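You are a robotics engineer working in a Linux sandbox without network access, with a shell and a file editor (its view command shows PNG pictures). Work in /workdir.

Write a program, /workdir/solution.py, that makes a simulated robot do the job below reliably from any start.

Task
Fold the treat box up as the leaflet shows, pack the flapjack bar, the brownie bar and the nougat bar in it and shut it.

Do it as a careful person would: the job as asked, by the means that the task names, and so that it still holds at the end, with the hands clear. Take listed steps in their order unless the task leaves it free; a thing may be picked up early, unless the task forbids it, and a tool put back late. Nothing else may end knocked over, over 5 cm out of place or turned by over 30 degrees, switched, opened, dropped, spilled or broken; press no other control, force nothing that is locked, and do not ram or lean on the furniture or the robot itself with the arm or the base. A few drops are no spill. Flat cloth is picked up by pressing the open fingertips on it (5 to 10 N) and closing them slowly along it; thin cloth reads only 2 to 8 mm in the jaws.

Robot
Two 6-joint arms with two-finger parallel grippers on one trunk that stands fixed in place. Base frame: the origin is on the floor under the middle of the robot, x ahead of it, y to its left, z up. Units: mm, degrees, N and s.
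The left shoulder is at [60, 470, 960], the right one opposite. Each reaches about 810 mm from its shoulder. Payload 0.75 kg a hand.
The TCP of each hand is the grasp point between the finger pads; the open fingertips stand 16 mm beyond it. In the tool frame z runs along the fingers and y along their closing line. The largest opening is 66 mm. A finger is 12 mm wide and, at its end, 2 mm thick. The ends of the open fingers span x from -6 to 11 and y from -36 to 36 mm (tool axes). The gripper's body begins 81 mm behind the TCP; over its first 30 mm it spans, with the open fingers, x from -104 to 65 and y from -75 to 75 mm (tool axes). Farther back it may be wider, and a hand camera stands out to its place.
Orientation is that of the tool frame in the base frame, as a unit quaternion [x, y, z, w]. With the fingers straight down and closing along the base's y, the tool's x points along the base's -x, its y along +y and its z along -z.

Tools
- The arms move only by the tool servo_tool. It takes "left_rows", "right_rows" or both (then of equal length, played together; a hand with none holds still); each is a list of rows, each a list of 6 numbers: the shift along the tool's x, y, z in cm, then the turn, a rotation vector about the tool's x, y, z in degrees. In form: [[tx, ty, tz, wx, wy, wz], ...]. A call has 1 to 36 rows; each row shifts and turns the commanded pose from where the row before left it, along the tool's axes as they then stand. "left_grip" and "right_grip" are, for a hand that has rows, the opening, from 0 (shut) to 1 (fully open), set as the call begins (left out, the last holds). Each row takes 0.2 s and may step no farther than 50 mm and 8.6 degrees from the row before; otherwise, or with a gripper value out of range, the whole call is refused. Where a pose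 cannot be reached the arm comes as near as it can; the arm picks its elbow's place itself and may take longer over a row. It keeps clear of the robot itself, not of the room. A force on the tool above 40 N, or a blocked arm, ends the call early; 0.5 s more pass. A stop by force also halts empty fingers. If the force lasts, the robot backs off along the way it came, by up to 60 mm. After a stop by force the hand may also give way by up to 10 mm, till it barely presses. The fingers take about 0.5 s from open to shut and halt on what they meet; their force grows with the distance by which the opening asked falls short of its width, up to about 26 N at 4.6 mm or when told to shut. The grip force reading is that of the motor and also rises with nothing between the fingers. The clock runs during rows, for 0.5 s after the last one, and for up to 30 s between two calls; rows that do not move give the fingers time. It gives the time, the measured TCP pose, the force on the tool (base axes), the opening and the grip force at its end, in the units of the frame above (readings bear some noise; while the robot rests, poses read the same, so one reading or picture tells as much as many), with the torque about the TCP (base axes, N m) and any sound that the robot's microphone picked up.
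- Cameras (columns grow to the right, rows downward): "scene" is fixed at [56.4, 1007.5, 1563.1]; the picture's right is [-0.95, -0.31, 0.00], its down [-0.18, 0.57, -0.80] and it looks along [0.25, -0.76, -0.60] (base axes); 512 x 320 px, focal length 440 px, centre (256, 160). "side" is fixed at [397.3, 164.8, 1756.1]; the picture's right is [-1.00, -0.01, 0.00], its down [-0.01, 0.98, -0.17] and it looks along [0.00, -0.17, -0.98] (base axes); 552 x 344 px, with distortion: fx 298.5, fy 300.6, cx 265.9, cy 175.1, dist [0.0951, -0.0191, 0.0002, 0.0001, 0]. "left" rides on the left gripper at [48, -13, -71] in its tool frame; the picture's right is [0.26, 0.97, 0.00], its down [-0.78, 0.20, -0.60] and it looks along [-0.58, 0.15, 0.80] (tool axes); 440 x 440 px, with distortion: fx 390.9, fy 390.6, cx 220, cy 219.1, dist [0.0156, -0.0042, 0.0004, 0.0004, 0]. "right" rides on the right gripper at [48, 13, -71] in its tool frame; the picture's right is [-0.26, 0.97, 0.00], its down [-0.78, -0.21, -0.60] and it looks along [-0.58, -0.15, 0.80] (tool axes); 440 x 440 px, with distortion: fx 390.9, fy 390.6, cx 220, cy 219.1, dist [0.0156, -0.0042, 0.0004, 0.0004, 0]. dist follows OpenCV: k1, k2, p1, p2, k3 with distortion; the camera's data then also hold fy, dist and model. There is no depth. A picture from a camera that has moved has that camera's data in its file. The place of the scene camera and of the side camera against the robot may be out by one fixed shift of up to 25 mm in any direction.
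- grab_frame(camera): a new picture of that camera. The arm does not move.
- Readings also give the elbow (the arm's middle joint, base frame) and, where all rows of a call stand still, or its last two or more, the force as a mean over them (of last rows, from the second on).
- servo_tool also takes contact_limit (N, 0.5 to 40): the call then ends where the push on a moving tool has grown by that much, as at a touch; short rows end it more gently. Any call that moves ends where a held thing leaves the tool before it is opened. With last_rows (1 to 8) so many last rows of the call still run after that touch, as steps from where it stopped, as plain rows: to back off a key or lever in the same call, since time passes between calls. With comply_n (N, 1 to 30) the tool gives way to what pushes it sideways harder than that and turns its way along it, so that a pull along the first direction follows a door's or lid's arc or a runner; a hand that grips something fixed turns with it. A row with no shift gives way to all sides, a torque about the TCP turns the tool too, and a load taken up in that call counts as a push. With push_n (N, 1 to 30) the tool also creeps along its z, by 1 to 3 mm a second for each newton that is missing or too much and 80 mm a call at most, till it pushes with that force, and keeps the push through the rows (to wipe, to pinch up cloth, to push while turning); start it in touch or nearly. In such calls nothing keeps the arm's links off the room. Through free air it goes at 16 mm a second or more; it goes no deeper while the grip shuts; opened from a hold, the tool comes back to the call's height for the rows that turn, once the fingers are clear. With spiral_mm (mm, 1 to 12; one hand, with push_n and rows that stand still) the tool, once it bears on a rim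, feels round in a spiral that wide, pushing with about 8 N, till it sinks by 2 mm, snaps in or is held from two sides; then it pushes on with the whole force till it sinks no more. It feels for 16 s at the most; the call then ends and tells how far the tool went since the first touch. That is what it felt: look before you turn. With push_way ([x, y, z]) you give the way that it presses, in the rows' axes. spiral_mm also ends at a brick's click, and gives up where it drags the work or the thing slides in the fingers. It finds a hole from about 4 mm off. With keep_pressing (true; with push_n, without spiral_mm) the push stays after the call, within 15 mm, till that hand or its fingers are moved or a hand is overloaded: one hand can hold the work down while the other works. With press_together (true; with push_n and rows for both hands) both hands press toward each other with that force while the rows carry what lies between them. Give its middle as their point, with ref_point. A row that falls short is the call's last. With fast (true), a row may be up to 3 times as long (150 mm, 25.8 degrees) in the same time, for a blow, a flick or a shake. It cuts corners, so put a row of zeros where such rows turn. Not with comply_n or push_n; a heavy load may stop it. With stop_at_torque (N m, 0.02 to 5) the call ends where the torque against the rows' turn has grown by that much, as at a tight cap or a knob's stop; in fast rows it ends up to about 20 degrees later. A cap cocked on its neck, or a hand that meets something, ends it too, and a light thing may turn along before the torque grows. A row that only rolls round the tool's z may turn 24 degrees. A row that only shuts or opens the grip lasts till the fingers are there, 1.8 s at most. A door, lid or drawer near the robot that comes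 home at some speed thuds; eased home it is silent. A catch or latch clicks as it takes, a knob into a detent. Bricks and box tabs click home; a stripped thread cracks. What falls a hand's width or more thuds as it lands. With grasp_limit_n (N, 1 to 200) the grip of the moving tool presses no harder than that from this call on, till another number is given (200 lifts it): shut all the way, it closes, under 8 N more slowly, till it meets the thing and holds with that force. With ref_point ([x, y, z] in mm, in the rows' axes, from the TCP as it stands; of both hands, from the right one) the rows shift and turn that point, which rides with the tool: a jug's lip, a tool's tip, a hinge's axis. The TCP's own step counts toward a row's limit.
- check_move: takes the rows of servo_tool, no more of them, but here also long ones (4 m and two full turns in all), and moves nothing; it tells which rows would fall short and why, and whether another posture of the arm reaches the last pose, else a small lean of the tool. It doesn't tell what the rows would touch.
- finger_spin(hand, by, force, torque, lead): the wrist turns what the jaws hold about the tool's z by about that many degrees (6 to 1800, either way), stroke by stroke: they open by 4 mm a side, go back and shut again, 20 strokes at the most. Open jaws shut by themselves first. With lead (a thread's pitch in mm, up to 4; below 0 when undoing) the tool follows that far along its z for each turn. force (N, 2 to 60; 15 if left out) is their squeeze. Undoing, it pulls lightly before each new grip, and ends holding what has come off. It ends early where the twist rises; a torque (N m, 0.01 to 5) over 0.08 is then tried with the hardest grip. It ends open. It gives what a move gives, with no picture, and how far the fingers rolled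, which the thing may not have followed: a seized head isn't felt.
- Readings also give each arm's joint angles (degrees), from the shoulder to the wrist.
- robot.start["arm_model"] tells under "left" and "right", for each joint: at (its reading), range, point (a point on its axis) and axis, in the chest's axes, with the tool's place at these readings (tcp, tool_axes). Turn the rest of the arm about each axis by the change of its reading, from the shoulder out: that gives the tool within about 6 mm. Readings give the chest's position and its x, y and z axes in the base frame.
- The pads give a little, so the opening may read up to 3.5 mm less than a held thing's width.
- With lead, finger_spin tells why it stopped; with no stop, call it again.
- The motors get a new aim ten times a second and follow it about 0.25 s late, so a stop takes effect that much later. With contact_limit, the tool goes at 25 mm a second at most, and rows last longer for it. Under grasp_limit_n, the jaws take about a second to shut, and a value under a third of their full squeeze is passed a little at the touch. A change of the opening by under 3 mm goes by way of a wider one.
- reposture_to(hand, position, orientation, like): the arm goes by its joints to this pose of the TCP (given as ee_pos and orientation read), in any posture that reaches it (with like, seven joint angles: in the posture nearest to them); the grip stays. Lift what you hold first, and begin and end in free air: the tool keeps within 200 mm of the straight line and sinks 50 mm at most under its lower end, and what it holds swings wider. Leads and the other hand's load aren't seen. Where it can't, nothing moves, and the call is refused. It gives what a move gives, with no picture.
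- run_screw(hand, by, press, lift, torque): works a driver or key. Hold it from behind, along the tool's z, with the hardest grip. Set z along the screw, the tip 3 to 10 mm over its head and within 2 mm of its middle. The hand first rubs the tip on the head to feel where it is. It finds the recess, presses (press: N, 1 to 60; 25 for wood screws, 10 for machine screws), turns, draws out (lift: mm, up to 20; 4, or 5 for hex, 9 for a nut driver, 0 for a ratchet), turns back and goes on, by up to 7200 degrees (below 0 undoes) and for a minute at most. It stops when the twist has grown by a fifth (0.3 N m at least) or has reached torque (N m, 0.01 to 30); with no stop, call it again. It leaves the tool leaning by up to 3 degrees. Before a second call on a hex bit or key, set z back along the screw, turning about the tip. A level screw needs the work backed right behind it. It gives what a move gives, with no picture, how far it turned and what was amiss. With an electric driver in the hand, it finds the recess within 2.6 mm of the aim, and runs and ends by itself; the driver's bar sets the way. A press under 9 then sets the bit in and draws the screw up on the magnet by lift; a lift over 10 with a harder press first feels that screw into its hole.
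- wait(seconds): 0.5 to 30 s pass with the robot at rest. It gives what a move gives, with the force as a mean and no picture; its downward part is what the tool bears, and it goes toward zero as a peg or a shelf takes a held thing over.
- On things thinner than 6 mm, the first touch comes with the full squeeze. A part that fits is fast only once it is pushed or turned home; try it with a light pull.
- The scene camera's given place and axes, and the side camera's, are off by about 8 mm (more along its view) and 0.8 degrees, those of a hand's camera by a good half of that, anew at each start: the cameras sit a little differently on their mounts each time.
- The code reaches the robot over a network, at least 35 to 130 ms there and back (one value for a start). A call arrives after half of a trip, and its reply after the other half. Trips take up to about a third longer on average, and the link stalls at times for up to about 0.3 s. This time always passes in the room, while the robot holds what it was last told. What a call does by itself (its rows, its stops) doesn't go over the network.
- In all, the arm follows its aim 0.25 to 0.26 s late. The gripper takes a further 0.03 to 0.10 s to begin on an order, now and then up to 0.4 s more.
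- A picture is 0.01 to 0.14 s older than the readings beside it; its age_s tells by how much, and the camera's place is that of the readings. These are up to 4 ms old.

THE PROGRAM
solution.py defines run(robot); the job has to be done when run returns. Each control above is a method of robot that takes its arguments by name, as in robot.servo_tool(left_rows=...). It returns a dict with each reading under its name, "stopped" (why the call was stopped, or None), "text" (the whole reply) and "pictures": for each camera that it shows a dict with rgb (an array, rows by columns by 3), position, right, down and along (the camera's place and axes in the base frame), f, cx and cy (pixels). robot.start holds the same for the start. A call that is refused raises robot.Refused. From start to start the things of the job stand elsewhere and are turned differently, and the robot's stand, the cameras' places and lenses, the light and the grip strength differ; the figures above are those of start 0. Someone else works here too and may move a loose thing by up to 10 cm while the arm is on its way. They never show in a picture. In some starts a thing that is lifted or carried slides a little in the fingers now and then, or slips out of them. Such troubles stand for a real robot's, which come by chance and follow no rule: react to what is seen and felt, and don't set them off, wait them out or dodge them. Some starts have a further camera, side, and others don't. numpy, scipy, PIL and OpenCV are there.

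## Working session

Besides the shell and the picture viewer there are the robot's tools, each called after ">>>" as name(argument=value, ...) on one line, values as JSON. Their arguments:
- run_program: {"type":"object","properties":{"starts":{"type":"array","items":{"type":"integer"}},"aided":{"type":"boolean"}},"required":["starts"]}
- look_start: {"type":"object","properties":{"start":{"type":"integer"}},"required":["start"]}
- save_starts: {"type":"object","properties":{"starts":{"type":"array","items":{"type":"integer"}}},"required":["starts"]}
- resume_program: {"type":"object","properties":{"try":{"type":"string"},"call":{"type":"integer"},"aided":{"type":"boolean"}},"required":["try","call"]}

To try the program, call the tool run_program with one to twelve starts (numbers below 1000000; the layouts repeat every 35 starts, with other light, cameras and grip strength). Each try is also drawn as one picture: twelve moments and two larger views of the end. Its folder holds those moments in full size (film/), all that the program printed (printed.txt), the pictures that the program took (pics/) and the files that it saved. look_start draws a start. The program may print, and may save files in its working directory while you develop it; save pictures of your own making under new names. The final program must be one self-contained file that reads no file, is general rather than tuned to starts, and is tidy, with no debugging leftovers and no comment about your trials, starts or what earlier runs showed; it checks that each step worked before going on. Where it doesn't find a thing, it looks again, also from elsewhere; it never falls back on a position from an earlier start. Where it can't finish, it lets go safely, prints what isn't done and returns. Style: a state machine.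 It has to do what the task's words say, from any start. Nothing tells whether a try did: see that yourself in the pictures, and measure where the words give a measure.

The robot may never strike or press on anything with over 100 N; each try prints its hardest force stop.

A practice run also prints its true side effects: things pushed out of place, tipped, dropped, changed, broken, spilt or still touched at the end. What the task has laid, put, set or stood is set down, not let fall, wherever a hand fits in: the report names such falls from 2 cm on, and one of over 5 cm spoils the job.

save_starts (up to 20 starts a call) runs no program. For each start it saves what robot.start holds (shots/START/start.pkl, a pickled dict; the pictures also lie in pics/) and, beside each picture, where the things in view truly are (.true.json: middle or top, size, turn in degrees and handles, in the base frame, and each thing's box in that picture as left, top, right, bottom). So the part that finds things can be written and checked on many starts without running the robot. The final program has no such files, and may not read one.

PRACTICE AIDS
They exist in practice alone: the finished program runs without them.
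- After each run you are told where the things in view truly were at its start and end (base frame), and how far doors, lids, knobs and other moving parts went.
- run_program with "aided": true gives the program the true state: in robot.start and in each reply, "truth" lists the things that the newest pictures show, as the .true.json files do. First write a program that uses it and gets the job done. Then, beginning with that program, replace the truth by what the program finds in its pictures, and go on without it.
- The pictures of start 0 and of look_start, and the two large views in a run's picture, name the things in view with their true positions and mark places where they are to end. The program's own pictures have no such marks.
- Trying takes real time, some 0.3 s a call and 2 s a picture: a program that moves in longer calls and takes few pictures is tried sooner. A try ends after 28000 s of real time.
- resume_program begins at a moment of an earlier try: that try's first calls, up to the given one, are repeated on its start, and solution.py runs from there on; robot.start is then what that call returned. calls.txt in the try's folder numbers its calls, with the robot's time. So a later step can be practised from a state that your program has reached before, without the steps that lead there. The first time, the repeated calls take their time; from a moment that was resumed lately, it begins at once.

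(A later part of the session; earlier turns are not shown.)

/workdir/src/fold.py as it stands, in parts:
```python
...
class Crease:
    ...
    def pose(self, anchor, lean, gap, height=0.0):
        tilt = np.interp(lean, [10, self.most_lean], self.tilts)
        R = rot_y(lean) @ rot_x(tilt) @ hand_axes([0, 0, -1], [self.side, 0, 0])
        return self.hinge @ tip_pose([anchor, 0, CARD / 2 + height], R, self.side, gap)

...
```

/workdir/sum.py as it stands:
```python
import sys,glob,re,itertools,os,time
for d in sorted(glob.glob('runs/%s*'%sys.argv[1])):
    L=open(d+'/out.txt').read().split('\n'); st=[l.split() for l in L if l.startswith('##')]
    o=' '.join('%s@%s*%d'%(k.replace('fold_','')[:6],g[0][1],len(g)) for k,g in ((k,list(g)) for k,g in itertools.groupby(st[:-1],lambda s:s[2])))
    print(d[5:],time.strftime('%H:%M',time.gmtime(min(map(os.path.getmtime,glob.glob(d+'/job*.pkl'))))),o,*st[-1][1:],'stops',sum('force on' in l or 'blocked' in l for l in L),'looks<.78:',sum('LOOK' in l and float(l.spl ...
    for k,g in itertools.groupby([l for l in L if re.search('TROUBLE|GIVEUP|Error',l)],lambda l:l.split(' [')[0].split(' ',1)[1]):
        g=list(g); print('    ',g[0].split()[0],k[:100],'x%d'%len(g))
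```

```bash
cd /workdir && python3 sum.py 065
```

```text
065_start1 20:16 survey@0*1 find_b@74*1 clear_@84*2 sides@100*7 ears@232*6 square@317*3 close_@355*2 lid_ed@408*12 back@643*3 pack_b@691*4 shut_b@783*5 END 905 done real 1757 cpu 40 stops 2 looks<.78: 9
     903 GIVEUP shutting the lid x1
065_start13 20:17 survey@0*1 find_b@71*1 clear_@81*3 sides@115*7 ears@244*5 square@313*3 close_@351*1 recove@388*1 close_@400*1 lid_ed@404*16 END 707 done real 1288 cpu 25 stops 2 looks<.78: 0
     388 TROUBLE the right arm cannot reach x1
     706 GIVEUP left lid wing x1
065_start15 20:16 survey@0*1 find_b@79*1 clear_@89*3 sides@124*10 ears@307*5 square@373*3 close_@408*1 recove@442*1 close_@454*1 recove@490*1 close_@502*1 lid_ed@506*10 back@690*4 pack_b@741*4 shut_b@814*2 END 845 done real 1489 cpu 31 stops 2 looks<.78: 0
     442 TROUBLE the right arm cannot reach x2
065_start16 20:16 survey@0*1 find_b@72*1 clear_@82*1 sides@82*10 ears@269*5 square@335*3 close_@375*2 lid_ed@422*13 back@664*2 recove@682*1 back@686*3 pack_b@731*4 shut_b@805*2 END 836 done real 1579 cpu 32 stops 3 looks<.78: 1
     682 TROUBLE the two hands find no room at the box x1
065_start17 20:17 survey@0*1 find_b@80*1 clear_@90*3 sides@125*8 ears@270*5 square@337*3 close_@373*1 recove@407*1 close_@419*1 recove@440*1 close_@452*2 recove@521*1 close_@533*1 lid_ed@537*12 back@886*2 recove@917*1 back@933*1 recove@935*1 back@951*1 recove@953*1 back@969*1 recove@971*1 back@987*1 END 989 done real 1760 cpu 55 stops 1 looks<.78: 51
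     407 TROUBLE the right arm cannot reach x3
     917 TROUBLE the two hands find no room at the box x4
     987 GIVEUP lifting the lid x1
065_start18 20:17 survey@0*1 find_b@77*1 clear_@88*5 sides@162*11 ears@369*5 square@438*3 close_@475*1 recove@509*1 close_@521*1 lid_ed@526*11 back@741*4 pack_b@805*4 shut_b@897*2 END 935 done real 1571 cpu 38 stops 3 looks<.78: 7
     509 TROUBLE the right arm cannot reach x1
065_start19 20:16 survey@0*1 find_b@71*1 clear_@81*2 sides@98*7 ears@229*5 square@295*3 close_@333*1 recove@367*1 close_@379*2 recove@417*1 close_@429*1 lid_ed@433*11 back@636*2 recove@654*1 back@658*1 recove@660*1 back@664*1 recove@666*1 back@670*1 recove@672*1 back@676*1 END 678 done real 1199 cpu 27 stops 1 looks<.78: 0
     367 TROUBLE the right arm cannot reach x2
     654 TROUBLE the two hands find no room at the box x4
     676 GIVEUP lifting the lid x1
065_start3 20:16 survey@0*1 find_b@75*1 clear_@86*5 sides@159*10 ears@342*5 square@411*3 close_@448*1 recove@485*1 close_@497*2 recove@580*1 close_@592*2 recove@630*1 close_@642*1 recove@663*1 close_@675*3 END 740 done real 1357 cpu 27 stops 3 looks<.78: 0
     485 TROUBLE the right arm cannot reach x4
     738 GIVEUP the front wall x1
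065_start6 20:16 survey@0*1 find_b@71*1 clear_@81*2 sides@98*7 ears@228*5 square@295*3 close_@332*2 lid_ed@389*10 back@571*2 recove@590*1 back@594*1 recove@596*1 back@600*1 recove@602*1 back@606*1 recove@608*1 back@612*1 END 614 done real 1197 cpu 26 stops 1 looks<.78: 0
     590 TROUBLE the two hands find no room at the box x4
     612 GIVEUP lifting the lid x1
065_start7 20:16 survey@0*1 find_b@79*1 clear_@90*4 sides@140*8 ears@291*5 square@358*3 close_@395*1 recove@432*1 close_@444*3 recove@528*1 close_@540*1 recove@561*1 close_@573*2 recove@611*1 close_@623*2 END 671 done real 1233 cpu 26 stops 3 looks<.78: 0
     432 TROUBLE the right arm cannot reach x4
     669 GIVEUP the front wall x1
065_start8 20:16 survey@0*1 find_b@71*1 clear_@86*3 sides@119*8 ears@273*6 square@357*3 close_@397*1 recove@431*1 close_@443*2 recove@481*1 close_@493*1 recove@529*1 close_@541*1 lid_ed@545*10 back@741*3 pack_b@776*4 shut_b@848*2 END 885 done real 1645 cpu 32 stops 0 looks<.78: 1
     431 TROUBLE the right arm cannot reach x3
065_start9 20:17 survey@0*1 find_b@70*1 clear_@80*2 sides@96*7 ears@229*6 square@313*3 close_@351*2 lid_ed@404*10 back@588*4 pack_b@646*6 shut_b@784*2 END 826 done real 1466 cpu 36 stops 1 looks<.78: 5
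```

```bash
cd /workdir && cat > c.sh <<'E'
#!/bin/bash
# c.sh RUN FROM TO PATTERN [LINES]
awk -v a=$2 -v b=$3 '{n=($1=="##"||$1=="!!")?$2:$1; if(n+0>=a&&n+0<=b)print}' runs/$1/out.txt | sed -E 's/  */ /g; s/; the commanded pose.*//; s/ \(the readings are.*//; s/the force on the tool passed its limit at//; s/\[ /[/g;'"$X" | grep -E "${4:-.}" | cut -c1-150 | head -${5:-60}
E
chmod +x c.sh; X='s/ [LR]W=[0-9/]+//g; s/ g [0-9.]+\/[0-9]+//' ./c.sh 065_start1 783 870 . 48; echo; X='s/ flap=[0-9]//; s/ RW=[0-9]+//; s/ \[[0-9]+, [0-9]+\] -?[0-9]//' ./c.sh 065_start13 500 600 "==|shut|top|LOOK|stage" 22
```

```text
783 LOOK [401 24 0] [-1.5 -1.5 -0.1] B=40/34 lid=3/9 0.81
## 783 pack_bars t=1783 real 1513
## 783 shut_box t=1783 real 1513
786 borne e [2.3 2.5 1.6] F [-1 -4 23] [406, 26] 0 B=40 lid=3
790 astride e [3.1 1.1 1.4] F [3 -2 5] [406, 27] 0 B=90 lid=59 flap=51
793 tuck 3 e [1.3 -1.1 -1.3] F [0 1 4] [406, 27] 0 B=90 lid=59 flap=51
794 tuck 3 e [0.3 0.7 -0.2] F [-4 -5 3] [406, 27] 0 B=90 lid=59 flap=60
795 tuck 3 e [0.3 0.9 -0.4] F [-4 -6 4] [406, 27] 0 B=90 lid=59 flap=74
796 tuck 4 e [0.1 1.2 -0.3] F [-5 -8 3] [406, 27] 0 B=90 lid=59 flap=90
797 tuck 3 e [-0. 0.8 -0.9] F [-4 -10 2] [406, 27] 0 B=90 lid=59 flap=107
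798 tuck 7 e [-0. 3.8 2.9] F [2 -1 4] [406, 27] 0 B=90 lid=63 flap=111
799 tuck 11 e [-0.1 3.4 2.4] F [2 -1 4] [406, 27] 0 B=91 lid=68 flap=112
800 tuck 15 e [-0.3 2.1 0.8] F [-1 -3 4] [406, 26] 0 B=91 lid=73 flap=111
801 tuck 17 e [-0.1 2.7 1.5] F [-4 -7 5] [407, 26] 0 B=91 lid=77 flap=113
802 right out e [5.1 -0.6 17. ] F [-7 8 25] [408, 25] 0 B=91 lid=77 flap=97
 !! 803 ['stopped in row 5 (left hand):  40 N
806 lid released e [-0.4 1.4 -4.1] F [7 -5 -4] [409, 22] 0 B=56 lid=47 flap=66
811 LOOK [407 23 0] [0.6 0.7 -0.1] T=93/86 I=86/91 B=56/53 lid=44/41 flap=66/54 0.66
817 LOOK [405 20 0] [-1.3 -2.2 -0.3] T=93/85 B=51/49 lid=44/45 flap=66/58 0.80
## 817 shut_box t=1868 real 1590
820 borne e [0.7 1.6 1.6] F [-2 -3 24] [409, 22] 0 B=51 lid=44
824 astride e [1.2 -1. 3.5] F [1 1 13] [409, 23] 0 B=91 lid=58 flap=66
827 tuck 4 e [-1.7 -0.6 -2.2] F [-1 1 3] [410, 22] 0 B=90 lid=57 flap=66
828 tuck 4 e [-1.3 0.7 -0.5] F [-5 -5 4] [410, 22] 0 B=90 lid=57 flap=68
829 tuck 4 e [-1.2 0.4 -0.7] F [-5 -6 3] [410, 22] 0 B=90 lid=57 flap=80
830 tuck 4 e [-1.2 0.4 -1.2] F [-4 -6 3] [410, 22] 0 B=90 lid=57 flap=93
831 tuck 4 e [-1.3 0.5 -1.4] F [-5 -8 2] [410, 22] 0 B=90 lid=57 flap=107
832 tuck 9 e [-1.4 3. 1.2] F [2 -2 3] [410, 22] 0 B=90 lid=62 flap=110
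833 tuck 13 e [-2.1 2.4 -0.5] F [0 -2 4] [410, 22] 0 B=91 lid=68 flap=111
834 tuck 17 e [-2.9 1.7 -0.5] F [-2 -3 4] [410, 21] 0 B=91 lid=72 flap=111
834 tuck 17 e [-2.9 1.7 -0.5] F [-2 -3 4] [410, 21] 0 B=91 lid=72 flap=111
835 right out e [3.6 -3. 16.4] F [-5 7 24] [411, 20] 0 B=91 lid=65 flap=66
838 lid released e [0.1 -1. -0.6] F [6 -3 -3] [411, 20] 0 B=59 lid=48 flap=66
843 LOOK [410 18 0] [1.2 -1.6 -0.1] T=94/84 B=59/69 lid=44/94 flap=66/57 0.63
849 LOOK [408 18 0] [-1.1 -2.5 -0.4] RF=90/100 T=94/84 B=51/49 lid=44/45 flap=66/60 0.84
## 849 shut_box t=1948 real 1651
852 borne e [1.3 1.5 1.2] F [-6 -7 23] [411, 20] 0 B=51 lid=44
856 astride e [2.3 -0.9 3.6] F [2 0 12] [412, 20] 0 B=91 lid=58 flap=66
859 tuck 5 e [-1.8 1.2 -1.2] F [0 2 4] [412, 20] 0 B=90 lid=58 flap=66
860 tuck 5 e [-1.2 1.3 0.5] F [-4 -4 3] [412, 20] 0 B=90 lid=58 flap=67
861 tuck 4 e [-1.4 0.9 1.7] F [-5 -6 4] [412, 20] 0 B=90 lid=58 flap=78
862 tuck 4 e [-1.3 1.1 1.5] F [-4 -7 4] [412, 20] -1 B=90 lid=58 flap=92
863 tuck 4 e [-1.2 1. 0.4] F [-5 -8 2] [412, 20] -1 B=90 lid=58 flap=107
864 tuck 9 e [-1.2 3.1 2.8] F [2 -1 4] [412, 20] -1 B=90 lid=62 flap=110
865 tuck 13 e [-1.4 2.4 2.4] F [1 -2 3] [412, 19] -1 B=91 lid=68 flap=111
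866 tuck 17 e [-1.3 2.2 1.9] F [0 -4 4] [413, 19] -1 B=91 lid=72 flap=111
866 tuck 17 e [-1.3 2.2 1.9] F [0 -4 4] [413, 19] -1 B=91 lid=72 flap=111
867 right out e [4.5 -2.6 16.2] F [-4 6 24] [413, 18] -1 B=91 lid=61 flap=66

504 stage 70 lean 21 gap 66 anchor [39.5 0.6 1.7] e [-2.2 -0.6 -1.1] g 64.3/0 F [6 -2 12] LW=1
506 stage 70 lean 21 gap 66 anchor [39.3 -0. 1.7] e [-2.7 0.2 -1.3] g 63.1/0 F [11 -5 24] LW=1
507 stage 81 lean 26 gap 56 anchor [38.6 0.3 1.9] e [-1.7 0.3 -1.5] g 53.3/0 F [9 -5 28] LW=1
508 stage 92 lean 35 gap 52 anchor [38.8 0.4 2.4] e [-1. 0.2 -1. ] g 50.9/0 F [6 0 32] LW=1
509 stage 103 lean 39 gap 46 anchor [39.1 0.3 2.4] e [-2.1 0.1 -2.1] g 42.5/0 F [5 2 36] LW=1
510 stage 114 lean 44 gap 39 anchor [39. 0.2 2.4] e [-1.7 0. -2.1] g 36.5/0 F [6 0 31] LW=1
511 stage 125 lean 47 gap 32 anchor [39. 0.3 2.7] e [-1.8 -0.1 -2. ] g 29.5/0 F [6 1 30] LW=1
512 stage 136 lean 50 gap 25 anchor [39. 0.2 2.7] e [-1.7 -0.1 -1.9] g 22.8/0 F [8 -1 27] LW=1
513 stage 147 lean 50 gap 19 anchor [38.8 0.1 2.7] e [-1.7 -0.1 -2. ] g 16.3/0 F [6 0 29] LW=1
514 stage 158 lean 50 gap 13 anchor [38.5 0.1 2.7] e [-1.6 -0.1 -2.1] g 9.4/0 F [8 -1 29] LW=1
514 top 158 50 13.1 e [-1.6 -0.1 -2.1] g 9.4/0 F [8 -1 29] LW=1
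526 LOOK [376 28 3] [-0.5 -0.4 0.1]/98 0.91
526 == left lid wing left 0 1 (0, 0) LW=1
 !! 533 ["stopped in row 4 (left hand):  40 N
533 stage 0 lean -2 gap 66 anchor [18.5 0.1 4.7] e [0. 0. 0.] g 64.1/0 F [0 0 4] LW=1
533 stage 0 lean -2 gap 66 anchor [18.5 0.1 4.7] e [0. 0. 0.] g 64.1/0 F [0 0 4] LW=1
533 shut 61.6 lean -2.2 e [0. 0. 0.] g 64.1/0 F [0 0 4] LW=1
533 top 52 32 55.0 e [0. 0. 0.] g 64.1/0 F [0 0 4] LW=1
541 LOOK [378 28 3] [-0.6 -0.2 0.1] LW=1/1 0.91
541 == left lid wing left 0 1 (0, 0) LW=1
546 stage 1 lean -2 gap 66 anchor [20.6 1.3 0.8] e [-0.5 1.1 -0.6] g 65.3/0 F [-8 6 24] LW=1
548 stage 1 lean -2 gap 66 anchor [20.7 1.4 0.8] e [-0.3 1.3 -0.6] g 65.0/0 F [-8 4 26] LW=1
```

```bash
cd /workdir && X='s/ flap=[0-9]//; s/ RW=[0-9/]+//; s/ \[[0-9]+, [0-9]+\] -?[0-9]//' ./c.sh 065_start13 470 706 "== l|shut|top [0-9]{2} |LOOK|!!" 36; echo;  for s in 6 8 9 15 16 18 19; do sed -n "/fold_lid_edges/,/== lid flap/p" runs/065_start$s/out.txt | grep -E "== .* wing|LOOK|force on" | sed -E 's/.*== ([lr]).* wing ([lr])[a-z]+ (-?[0-9]+ -?1) .*/\1\2 \3:/; s/.*LOOK \[ *([0-9]+) +(-?[0-9]+).* ([LR]W=[-0-9/]+).*/\1,\2 \3;/; s/.*force on.*/STOP/; s/.*LOOK.*/look/' | tr '\n' ' '; echo; done
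```

```text
477 LOOK [387 30 0] [0.1 0. 0.1] 0.93
 !! 489 ['stopped in row 2 (left hand):  40 N
489 top 99 38 47.8 e [0. 0. 0.] g 48.0/0 F [-1 2 2] LW=1
497 LOOK [378 25 3] [-0.6 -0.2 -0.1] 0.93
526 LOOK [376 28 3] [-0.5 -0.4 0.1] 0.91
526 == left lid wing left 0 1 (0, 0) LW=1
 !! 533 ["stopped in row 4 (left hand):  40 N
533 shut 61.6 lean -2.2 e [0. 0. 0.] g 64.1/0 F [0 0 4] LW=1
533 top 52 32 55.0 e [0. 0. 0.] g 64.1/0 F [0 0 4] LW=1
541 LOOK [378 28 3] [-0.6 -0.2 0.1] LW=1/1 0.91
541 == left lid wing left 0 1 (0, 0) LW=1
549 shut 61.6 lean -2.4 e [0. 1.3 -0.6] g 58.8/8 F [-6 6 24] LW=1
550 top 57 35 53.8 e [2.1 0.8 -4.6] g 41.3/0 F [-8 4 23] LW=9
560 LOOK [382 24 3] [-0.4 -0.4 -0. ] LW=9/35 0.88
560 == left lid wing left 0 1 (0, 0) LW=9
569 shut 60.4 lean -0.1 e [4.2 0.6 -0.8] g 49.7/3 F [-5 3 21] LW=0
581 LOOK [386 23 2] [0.1 -0.2 -0. ] LW=6/36 0.87
581 == left lid wing left 0 1 (0, 0) LW=6
591 shut 60.4 lean -0.0 e [3.5 2.1 -0.8] g 48.7/3 F [-3 5 23] LW=0
603 LOOK [389 22 2] [-0.3 -0. -0. ] LW=6/40 0.86
603 == left lid wing left 0 1 (0, 0) LW=6
610 shut 60.3 lean -0.0 e [4. -0. -0.7] g 47.5/3 F [-5 5 24] LW=0
622 LOOK [392 20 2] [-1. -0.1 -0.2] LW=6/39 0.86
622 == left lid wing left 0 1 (0, 0) LW=6
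630 shut 60.3 lean -0.2 e [2.4 1.3 -0.6] g 52.1/6 F [-4 4 24] LW=0
642 LOOK [395 19 1] [-0.5 -0.2 -0.1] LW=6/38 0.87
642 == left lid wing left 0 1 (0, 0) LW=6
652 shut 60.3 lean -0.1 e [3.4 1. -0.8] g 48.0/3 F [-5 4 25] LW=0
664 LOOK [399 18 1] [-0.9 0.1 -0.1] LW=6/37 0.86
664 == left lid wing left 0 1 (0, 0) LW=6
674 shut 60.3 lean -0.2 e [2.3 0.2 -0.7] g 51.6/6 F [-4 2 24] LW=0
686 LOOK [403 16 1] [-0.2 -0.6 -0. ] LW=6/38 0.87
686 == left lid wing left 0 1 (0, 0) LW=6
694 shut 60.3 lean -0.1 e [4. 1. -0.7] g 48.0/5 F [-5 4 26] LW=0
706 LOOK [407 15 0] [-0.9 -0. -0.2] LW=6/36 0.86

look rl 30 -1: 392,21 RW=22/24; rl 30 -1: STOP 383,15 RW=64/64; rl 30 -1: 382,16 RW=98/98; ll 0 1: 389,15 LW=26/23; ll 0 1: 387,17 LW=62/62; ll 0 1: 387,17 LW=98/98; look look look look look 
look rl 30 -1: 398,25 RW=22/22; rl 30 -1: 397,25 RW=73/74; rl 30 -1: 395,27 RW=96/97; ll 0 1: 405,24 LW=26/22; ll 0 1: 403,24 LW=56/55; ll 0 1: 404,24 LW=96/96; look look look look look look look 
look rl 30 -1: 395,19 RW=28/29; rl 30 -1: STOP 391,18 RW=56/58; rl 30 -1: 389,20 RW=95/96; ll 0 1: 395,17 LW=27/24; ll 0 1: 400,17 LW=67/68; ll 0 1: 404,14 LW=96/97; look look look look look look look look look look look look look look 
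look rl 30 -1: 387,33 RW=23/27; rl 30 -1: STOP 383,34 RW=58/59; rl 30 -1: 382,35 RW=95/96; ll 0 1: 391,33 LW=24/26; ll 0 1: 396,32 LW=68/70; ll 0 1: 397,31 LW=95/95; look look look look look look look 
look rl 30 -1: 396,22 RW=19/20; rl 30 -1: STOP 394,22 RW=63/64; rl 30 -1: 393,24 RW=96/97; ll 0 1: 397,21 LW=1/2; ll 0 1: 402,19 LW=5/4; ll 0 1: 413,17 LW=30/28; ll 0 1: 422,11 LW=67/68; look ll 0 1: 397,17 LW=96/96; look look look look look look look look look look 
look rl 30 -1: 388,31 RW=29/30; rl 30 -1: 386,31 RW=73/74; rl 30 -1: STOP 385,30 RW=74/74; rl 30 -1: 383,30 RW=95/96; ll 0 1: 390,28 LW=26/26; ll 0 1: 396,25 LW=55/56; ll 0 1: 399,24 LW=96/96; look look look look look look look look look look look look look 
look rl 30 -1: 390,19 RW=27/25; rl 30 -1: 388,17 RW=70/70; rl 30 -1: STOP 386,17 RW=70/71; rl 30 -1: 385,18 RW=96/97; ll 0 1: 393,17 LW=27/25; ll 0 1: 397,16 LW=68/70; ll 0 1: 400,14 LW=96/96; look look look look look 
```

```bash
cd /workdir && for s in 1 3 6 7 9 15 16 17 18 19; do grep -B1 -A1 "force on" runs/065_start$s/out.txt | sed -E 's/  */ /g; s/; the commanded pose.*//; s/ \(the readings are.*//; s/the force on the tool passed its limit at//; s/\[ /[/g; s/ \[[0-9]+, -?[0-9]+\] -?[0-9]+//; s/anchor \[[^]]*\]//; s/e \[0. 0. 0.\]//; s/ (flap|LW|L[FB]|R[FB])=-?[0-9]+//g; s/.*!! [0-9]+ ..stopped in//' | tr '\n' '|' | sed "s/|--|/\n$s: /g; s/^/$s: /"; echo; done | cut -c1-260
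```

```text
1: 802 right out e [5.1 -0.6 17. ] g 44.7/0 F [-7 8 25] B=91 lid=77 RW=94| row 5 (left hand):  40 N|806 lid released e [-0.4 1.4 -4.1] g 51.5/0 F [7 -5 -4] B=56 lid=47 RW=94
1: 894 right out e [3.6 -2.9 16.9] g 44.7/0 F [-8 8 25] B=91 lid=75 RW=94| row 5 (left hand):  40 N|898 lid released e [-2.2 -0.1 -4.3] g 52.0/0 F [7 -5 -2] B=56 lid=47 RW=94|
3: 207 stage 98 lean 37 gap 44  e [1.7 2. -0.6] g 41.0/0 F [7 -5 27] R=102| row 2 (left hand):  42 N|208 stage 108 lean 42 gap 38   g 38.6/0 F [-1 1 4] R=108
3: 548 level e [-3.8 0.3 -6.3] g 38.6/22 F [-11 -15 0] L=92 R=92 F=74 T=15 I=105| row 3 (right hand):  40 N|552 front released e [1. 1. -0.] g 38.9/23 F [0 0 1] tilt2 L=86 R=86 F=61 T=12 I=103
3: 728 level e [-2.6 -0.8 -5.3] g 38.6/24 F [-11 -12 -2] L=88 R=86 F=74 T=13 I=101| row 3 (right hand):  40 N|732 front released e [0.8 0.8 -0.1] g 38.7/25 F [1 0 0] tilt4 L=84 R=86 F=56 T=12 I=100|
6: 433 shut 60.8 lean -0.5 e [-1.2 -0.5 -1.5] g 64.1/7 F [13 -5 25] RW=23| row 25 (left hand):  40 N|434 top 104 47 36.6  g 25.0/1 F [0 0 0] RW=124|
7: 254 stage 137 lean 50 gap 20  e [-1. -1.3 -1.7] g 18.4/0 F [-13 8 30] L=138 R=83| row 1 (left hand):  40 N|255 stage 148 lean 50 gap 15   g 13.3/7 F [-3 3 2] L=134 R=83
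7: 480 level e [-1.6 2.9 -3. ] g 38.4/24 F [-10 -13 -1] L=91 R=92 F=78 T=10 I=113| row 3 (right hand):  40 N|484 front released e [0. 0.2 0.1] g 38.6/25 F [2 3 0] tilt3 L=89 R=89 F=65 T=7 I=112
7: 659 level e [-4.6 0.9 -6. ] g 38.6/22 F [-10 -12 -2] tilt1 L=90 R=90 F=74 T=14 I=104| row 3 (right hand):  40 N|663 front released e [0.3 0.4 -0.5] g 38.6/22 F [3 4 0] tilt4 L=86 R=86 F=58 T=13 I=103|
9: 449 shut 60.6 lean -0.4 e [-0.7 2. -0.5] g 60.0/10 F [10 -2 29] RW=29| row 23 (left hand):  40 N|450 top 101 40 37.7  g 28.1/0 F [-1 1 3] RW=115|
15: 169 top 103 49 38.4 e [-4.6 -0.5 -5.1] g 25.9/0 F [-2 5 40] R=119| !! 170 ['stopped (left hand):  40 N|170 held e [-3. -0.4 -3.4] g 28.6/0 F [2 -2 2] R=115
15: 550 shut 60.7 lean -0.8 e [-1.5 1. -0.8] g 61.0/5 F [13 -4 27] RW=23| row 24 (left hand):  40 N|551 top 103 43 36.9  g 27.3/1 F [-2 1 2] RW=114|
16: 111 shut 60.8 lean -0.4 e [-1.7 0.8 -1.4] g 60.8/8 F [14 -8 26] R=19| row 21 (left hand):  42 N|112 top 82 49 47.8  g 41.8/1 F [-1 2 -3] R=66
16: 216 stage 138 lean 50 gap 18  e [-0.9 0.2 -1.7] g 18.6/0 F [-16 10 31] L=136 R=84| row 1 (left hand):  40 N|217 stage 148 lean 50 gap 14   g 13.0/6 F [0 0 2] L=133 R=84
16: 466 shut 61.0 lean -0.8 e [-1.2 2. -1.6] g 61.0/8 F [13 -5 26] RW=20| row 24 (left hand):  44 N|467 top 96 47 40.4  g 30.2/0 F [-2 2 5] RW=113|
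17: 152 shut 60.6 lean -0.3 e [-2. 0.1 -0.4] g 62.2/9 F [14 -8 26] R=22| row 21 (left hand):  40 N|153 top 85 48 46.5  g 37.4/2 F [1 -1 1] R=74|
18: 224 shut 60.7 lean -0.6 e [-1.9 0.3 -1.8] g 63.7/6 F [15 -9 26] R=23| row 21 (left hand):  40 N|225 top 85 48 46.7  g 35.6/0 F [0 1 2] R=106
18:  row 1 (left hand): the held thing left the tool| row 4 (left hand):  40 N|317 stage 148 lean 50 gap 15   g 14.5/1 F [-1 -1 2] L=131 R=83
18: 589 stage 74 lean 24 gap 66  e [-4.8 2.4 -2.7] g 63.4/0 F [7 -1 24] RW=73| row 1 (left hand):  40 N|590 stage 85 lean 30 gap 55   g 59.1/0 F [-1 0 2] RW=77|
19: 497 stage 70 lean 22 gap 66  e [-3.7 0.1 -1.4] g 63.8/0 F [8 -2 25] RW=70| row 1 (left hand):  40 N|498 stage 81 lean 26 gap 56   g 60.1/0 F [1 -1 3] RW=73|
```

```bash
cd /workdir && X='s/ [LR]F?=[0-9/]+//g; s/ \[[0-9]+, [0-9]+\] -?[0-9]//; s/ F \[[^]]*\]//' ./c.sh 065_start17 373 560 "pinch|level|inward|LOOK|!!|borne|TROU|stage 54" 30;  X='s/ [LR]F?=[0-9/]+//g; s/ \[[0-9]+, [0-9]+\] -?[0-9]//; s/ F \[[^]]*\]//' ./c.sh 065_start3 460 560 "pinch|level|inward|LOOK|!!|borne|TROU|stage [05]" 44
```

```text
373 LOOK [393 71 0] [0.1 -0.1 0.4] LB=89/88 RB=86/106 0.88
397 stage 54 e [1.7 2.3 4.4] g 54.0/0 F=42 T=74 I=8
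398 stage 54 e [1.5 -0.8 1. ] g 53.6/0 F=54 T=77 I=8
399 stage 54 e [1.7 1.6 2.3] g 53.6/0 F=78 T=65 I=6
400 stage 54 e [1. 1.3 1.1] g 53.6/0 F=91 T=65 I=7
401 stage 54 e [0.8 2.2 1.3] g 54.0/1 F=91 T=81 I=11
402 pinched e [-2.3 8. 2.8] g 24.1/5 F=90 T=98 I=56
404 level e [-2.4 6.1 3.1] g 20.7/33 F=89 T=97 I=62
407 level e [-2.4 1.5 3. ] g 10.7/22 F=90 T=69 I=107
407 TROUBLE the right arm cannot reach [396. -7. 772.] F=90 T=69 I=107
419 LOOK [398 67 -1] [0.4 0.9 0.4] RB=86/104 F=52/51 T=52/65 I=64/49 0.81
433 stage 54 e [-4.9 6.3 1.4] g 54.0/0 F=52 T=52 I=64
434 stage 54 e [-2.8 4.3 1.1] g 54.0/0 F=52 T=52 I=64
435 stage 54 e [-1.7 1.8 0.2] g 54.4/0 F=57 T=51 I=62
436 stage 54 e [-2.2 -0.9 -2.7] g 54.4/2 F=82 T=50 I=61
437 stage 54 e [-2.2 -0.7 -5.2] g 54.0/1 F=78 T=51 I=66
438 pinched e [-2.4 9. -0.5] g 32.2/8 F=86 T=41 I=105
440 level e [-2.1 -0.9 -2.6] g 8.1/33 F=90 T=73 I=107
440 TROUBLE the right arm cannot reach [400. -11. 772.] F=90 T=73 I=107
452 LOOK [400 67 -1] [0.7 0.2 0.3] RB=86/104 F=90/91 T=70/30 I=108/29 0.82
455 borne e [1.4 1.2 3. ] g 0.0/26 F=90 T=70 I=108
473 LOOK [379 72 0] [0.8 0.5 0.4] RB=86/104 F=52/91 T=52/89 I=64/89 0.66
478 LOOK [378 72 -1] [-0.1 0.5 -0.2] F=52/89 T=52/89 I=64/89 0.53
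483 LOOK [378 72 0] [0.4 1.1 0.5] RB=86/103 T=52/89 I=64/89 0.63
486 borne e [1.1 2.8 1.7] g 0.0/26 F=58 T=50 I=71
512 stage 54 e [-4.7 4. 0.3] g 54.0/0 F=52 T=50 I=58
513 stage 54 e [-3.5 3.6 1. ] g 54.0/0 F=52 T=50 I=58
514 stage 54 e [-2.5 1.9 0.5] g 54.0/1 F=58 T=50 I=58
515 stage 54 e [-1.3 -1.6 -2.9] g 54.4/2 F=80 T=48 I=58
516 stage 54 e [-0.3 -1. -3.4] g 54.4/1 F=78 T=49 I=66
464 stage 0 e [-0.5 0.2 -1.3] g 0.0/19 F=0 T=23 I=0
465 stage 0 e [-5.2 4.5 0.1] g 0.0/19 F=0 T=23 I=0
466 stage 0 e [-5. 6. 1.8] g 0.0/19 F=2 T=35 I=5
467 stage 0 e [-5.2 5.3 1.5] g 0.0/19 F=5 T=42 I=8
468 stage 0 e [-4.2 1. -0.3] g 0.0/19 F=4 T=51 I=11
469 stage 0 e [1.6 -2.4 -0.8] g 0.0/20 F=8 T=65 I=10
470 stage 0 e [2.1 -0.8 -0. ] g 0.0/19 F=20 T=69 I=9
471 stage 0 e [1.3 -1.8 -1.1] g 0.0/19 F=31 T=72 I=9
472 stage 54 e [2.1 3.8 3.8] g 53.6/0 F=52 T=70 I=8
473 stage 54 e [1.8 -0.3 0.2] g 53.4/0 F=63 T=72 I=8
474 stage 54 e [1.8 -1.1 1. ] g 53.3/0 F=84 T=59 I=6
475 stage 54 e [-0.5 0.2 0.4] g 53.6/0 F=91 T=66 I=8
476 stage 54 e [-0.7 -0.2 -1.8] g 54.2/2 F=91 T=83 I=13
477 pinched e [-0.2 4.5 1.8] g 22.6/7 F=90 T=98 I=59
479 level e [-0. 3.5 2.2] g 21.4/24 F=89 T=97 I=61
482 level e [-0.3 1.1 3. ] g 16.3/18 F=89 T=78 I=89
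485 level e [0.5 -2.5 1.6] g 8.6/20 F=90 T=70 I=110
485 TROUBLE the right arm cannot reach [395. -7. 772.] F=90 T=70 I=110
497 LOOK [396 73 0] [-0.3 1.3 0.3] F=90/91 T=70/30 I=108/25 0.88
500 borne e [1.3 1. 2.3] g 0.0/18 F=90 T=70 I=108
518 stage 0 e [0.6 -0.2 -1.7] g 0.0/20 F=52 T=50 I=60
519 stage 0 e [-5.3 6.3 0.3] g 0.0/19 F=52 T=50 I=60
520 stage 0 e [-6.1 9.8 5.1] g 0.0/20 F=52 T=50 I=60
521 stage 0 e [-6.8 10.2 4.3] g 0.0/19 F=52 T=50 I=60
522 stage 0 e [-5. 5.8 2.4] g 0.0/19 F=52 T=50 I=60
523 stage 0 e [-4.1 5.9 4.7] g 0.0/19 F=52 T=50 I=60
524 stage 0 e [-4.5 6.5 3.5] g 0.0/19 F=52 T=50 I=60
525 stage 0 e [-4.4 5.6 3.1] g 0.0/19 F=52 T=50 I=60
526 stage 54 e [-5.7 5.5 0.7] g 54.1/0 F=52 T=50 I=60
527 stage 54 e [-4.6 3. 1. ] g 54.1/0 F=52 T=50 I=60
528 stage 54 e [-3. 0.6 -0.3] g 54.2/0 F=57 T=49 I=59
529 stage 54 e [-2.2 -2.9 -4. ] g 54.7/2 F=80 T=45 I=56
530 stage 54 e [-6.2 -2.3 -9.7] g 54.4/1 F=57 T=49 I=62
531 pinched e [-5. 1.8 -6.7] g 41.8/10 F=70 T=42 I=79
533 level e [-4.5 0.2 -6.5] g 38.6/23 F=72 T=19 I=103
536 level e [-4.3 -0.2 -6.4] g 38.6/22 F=72 T=17 I=105
539 level e [-4.5 0. -6.7] g 38.6/22 F=73 T=16 I=105
542 level e [-4.1 -0.5 -6.4] g 38.6/22 F=73 T=16 I=105
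545 level e [-3.7 -0.8 -6.2] g 38.6/22 F=73 T=16 I=105
548 level e [-3.8 0.3 -6.3] g 38.6/22 F=74 T=15 I=105
 !! 551 ['stopped in row 3 (right hand):  40 N
558 LOOK [394 65 0] [0.2 0.3 -0.1] F=51/55 T=28/2 I=64/86 0.90
```

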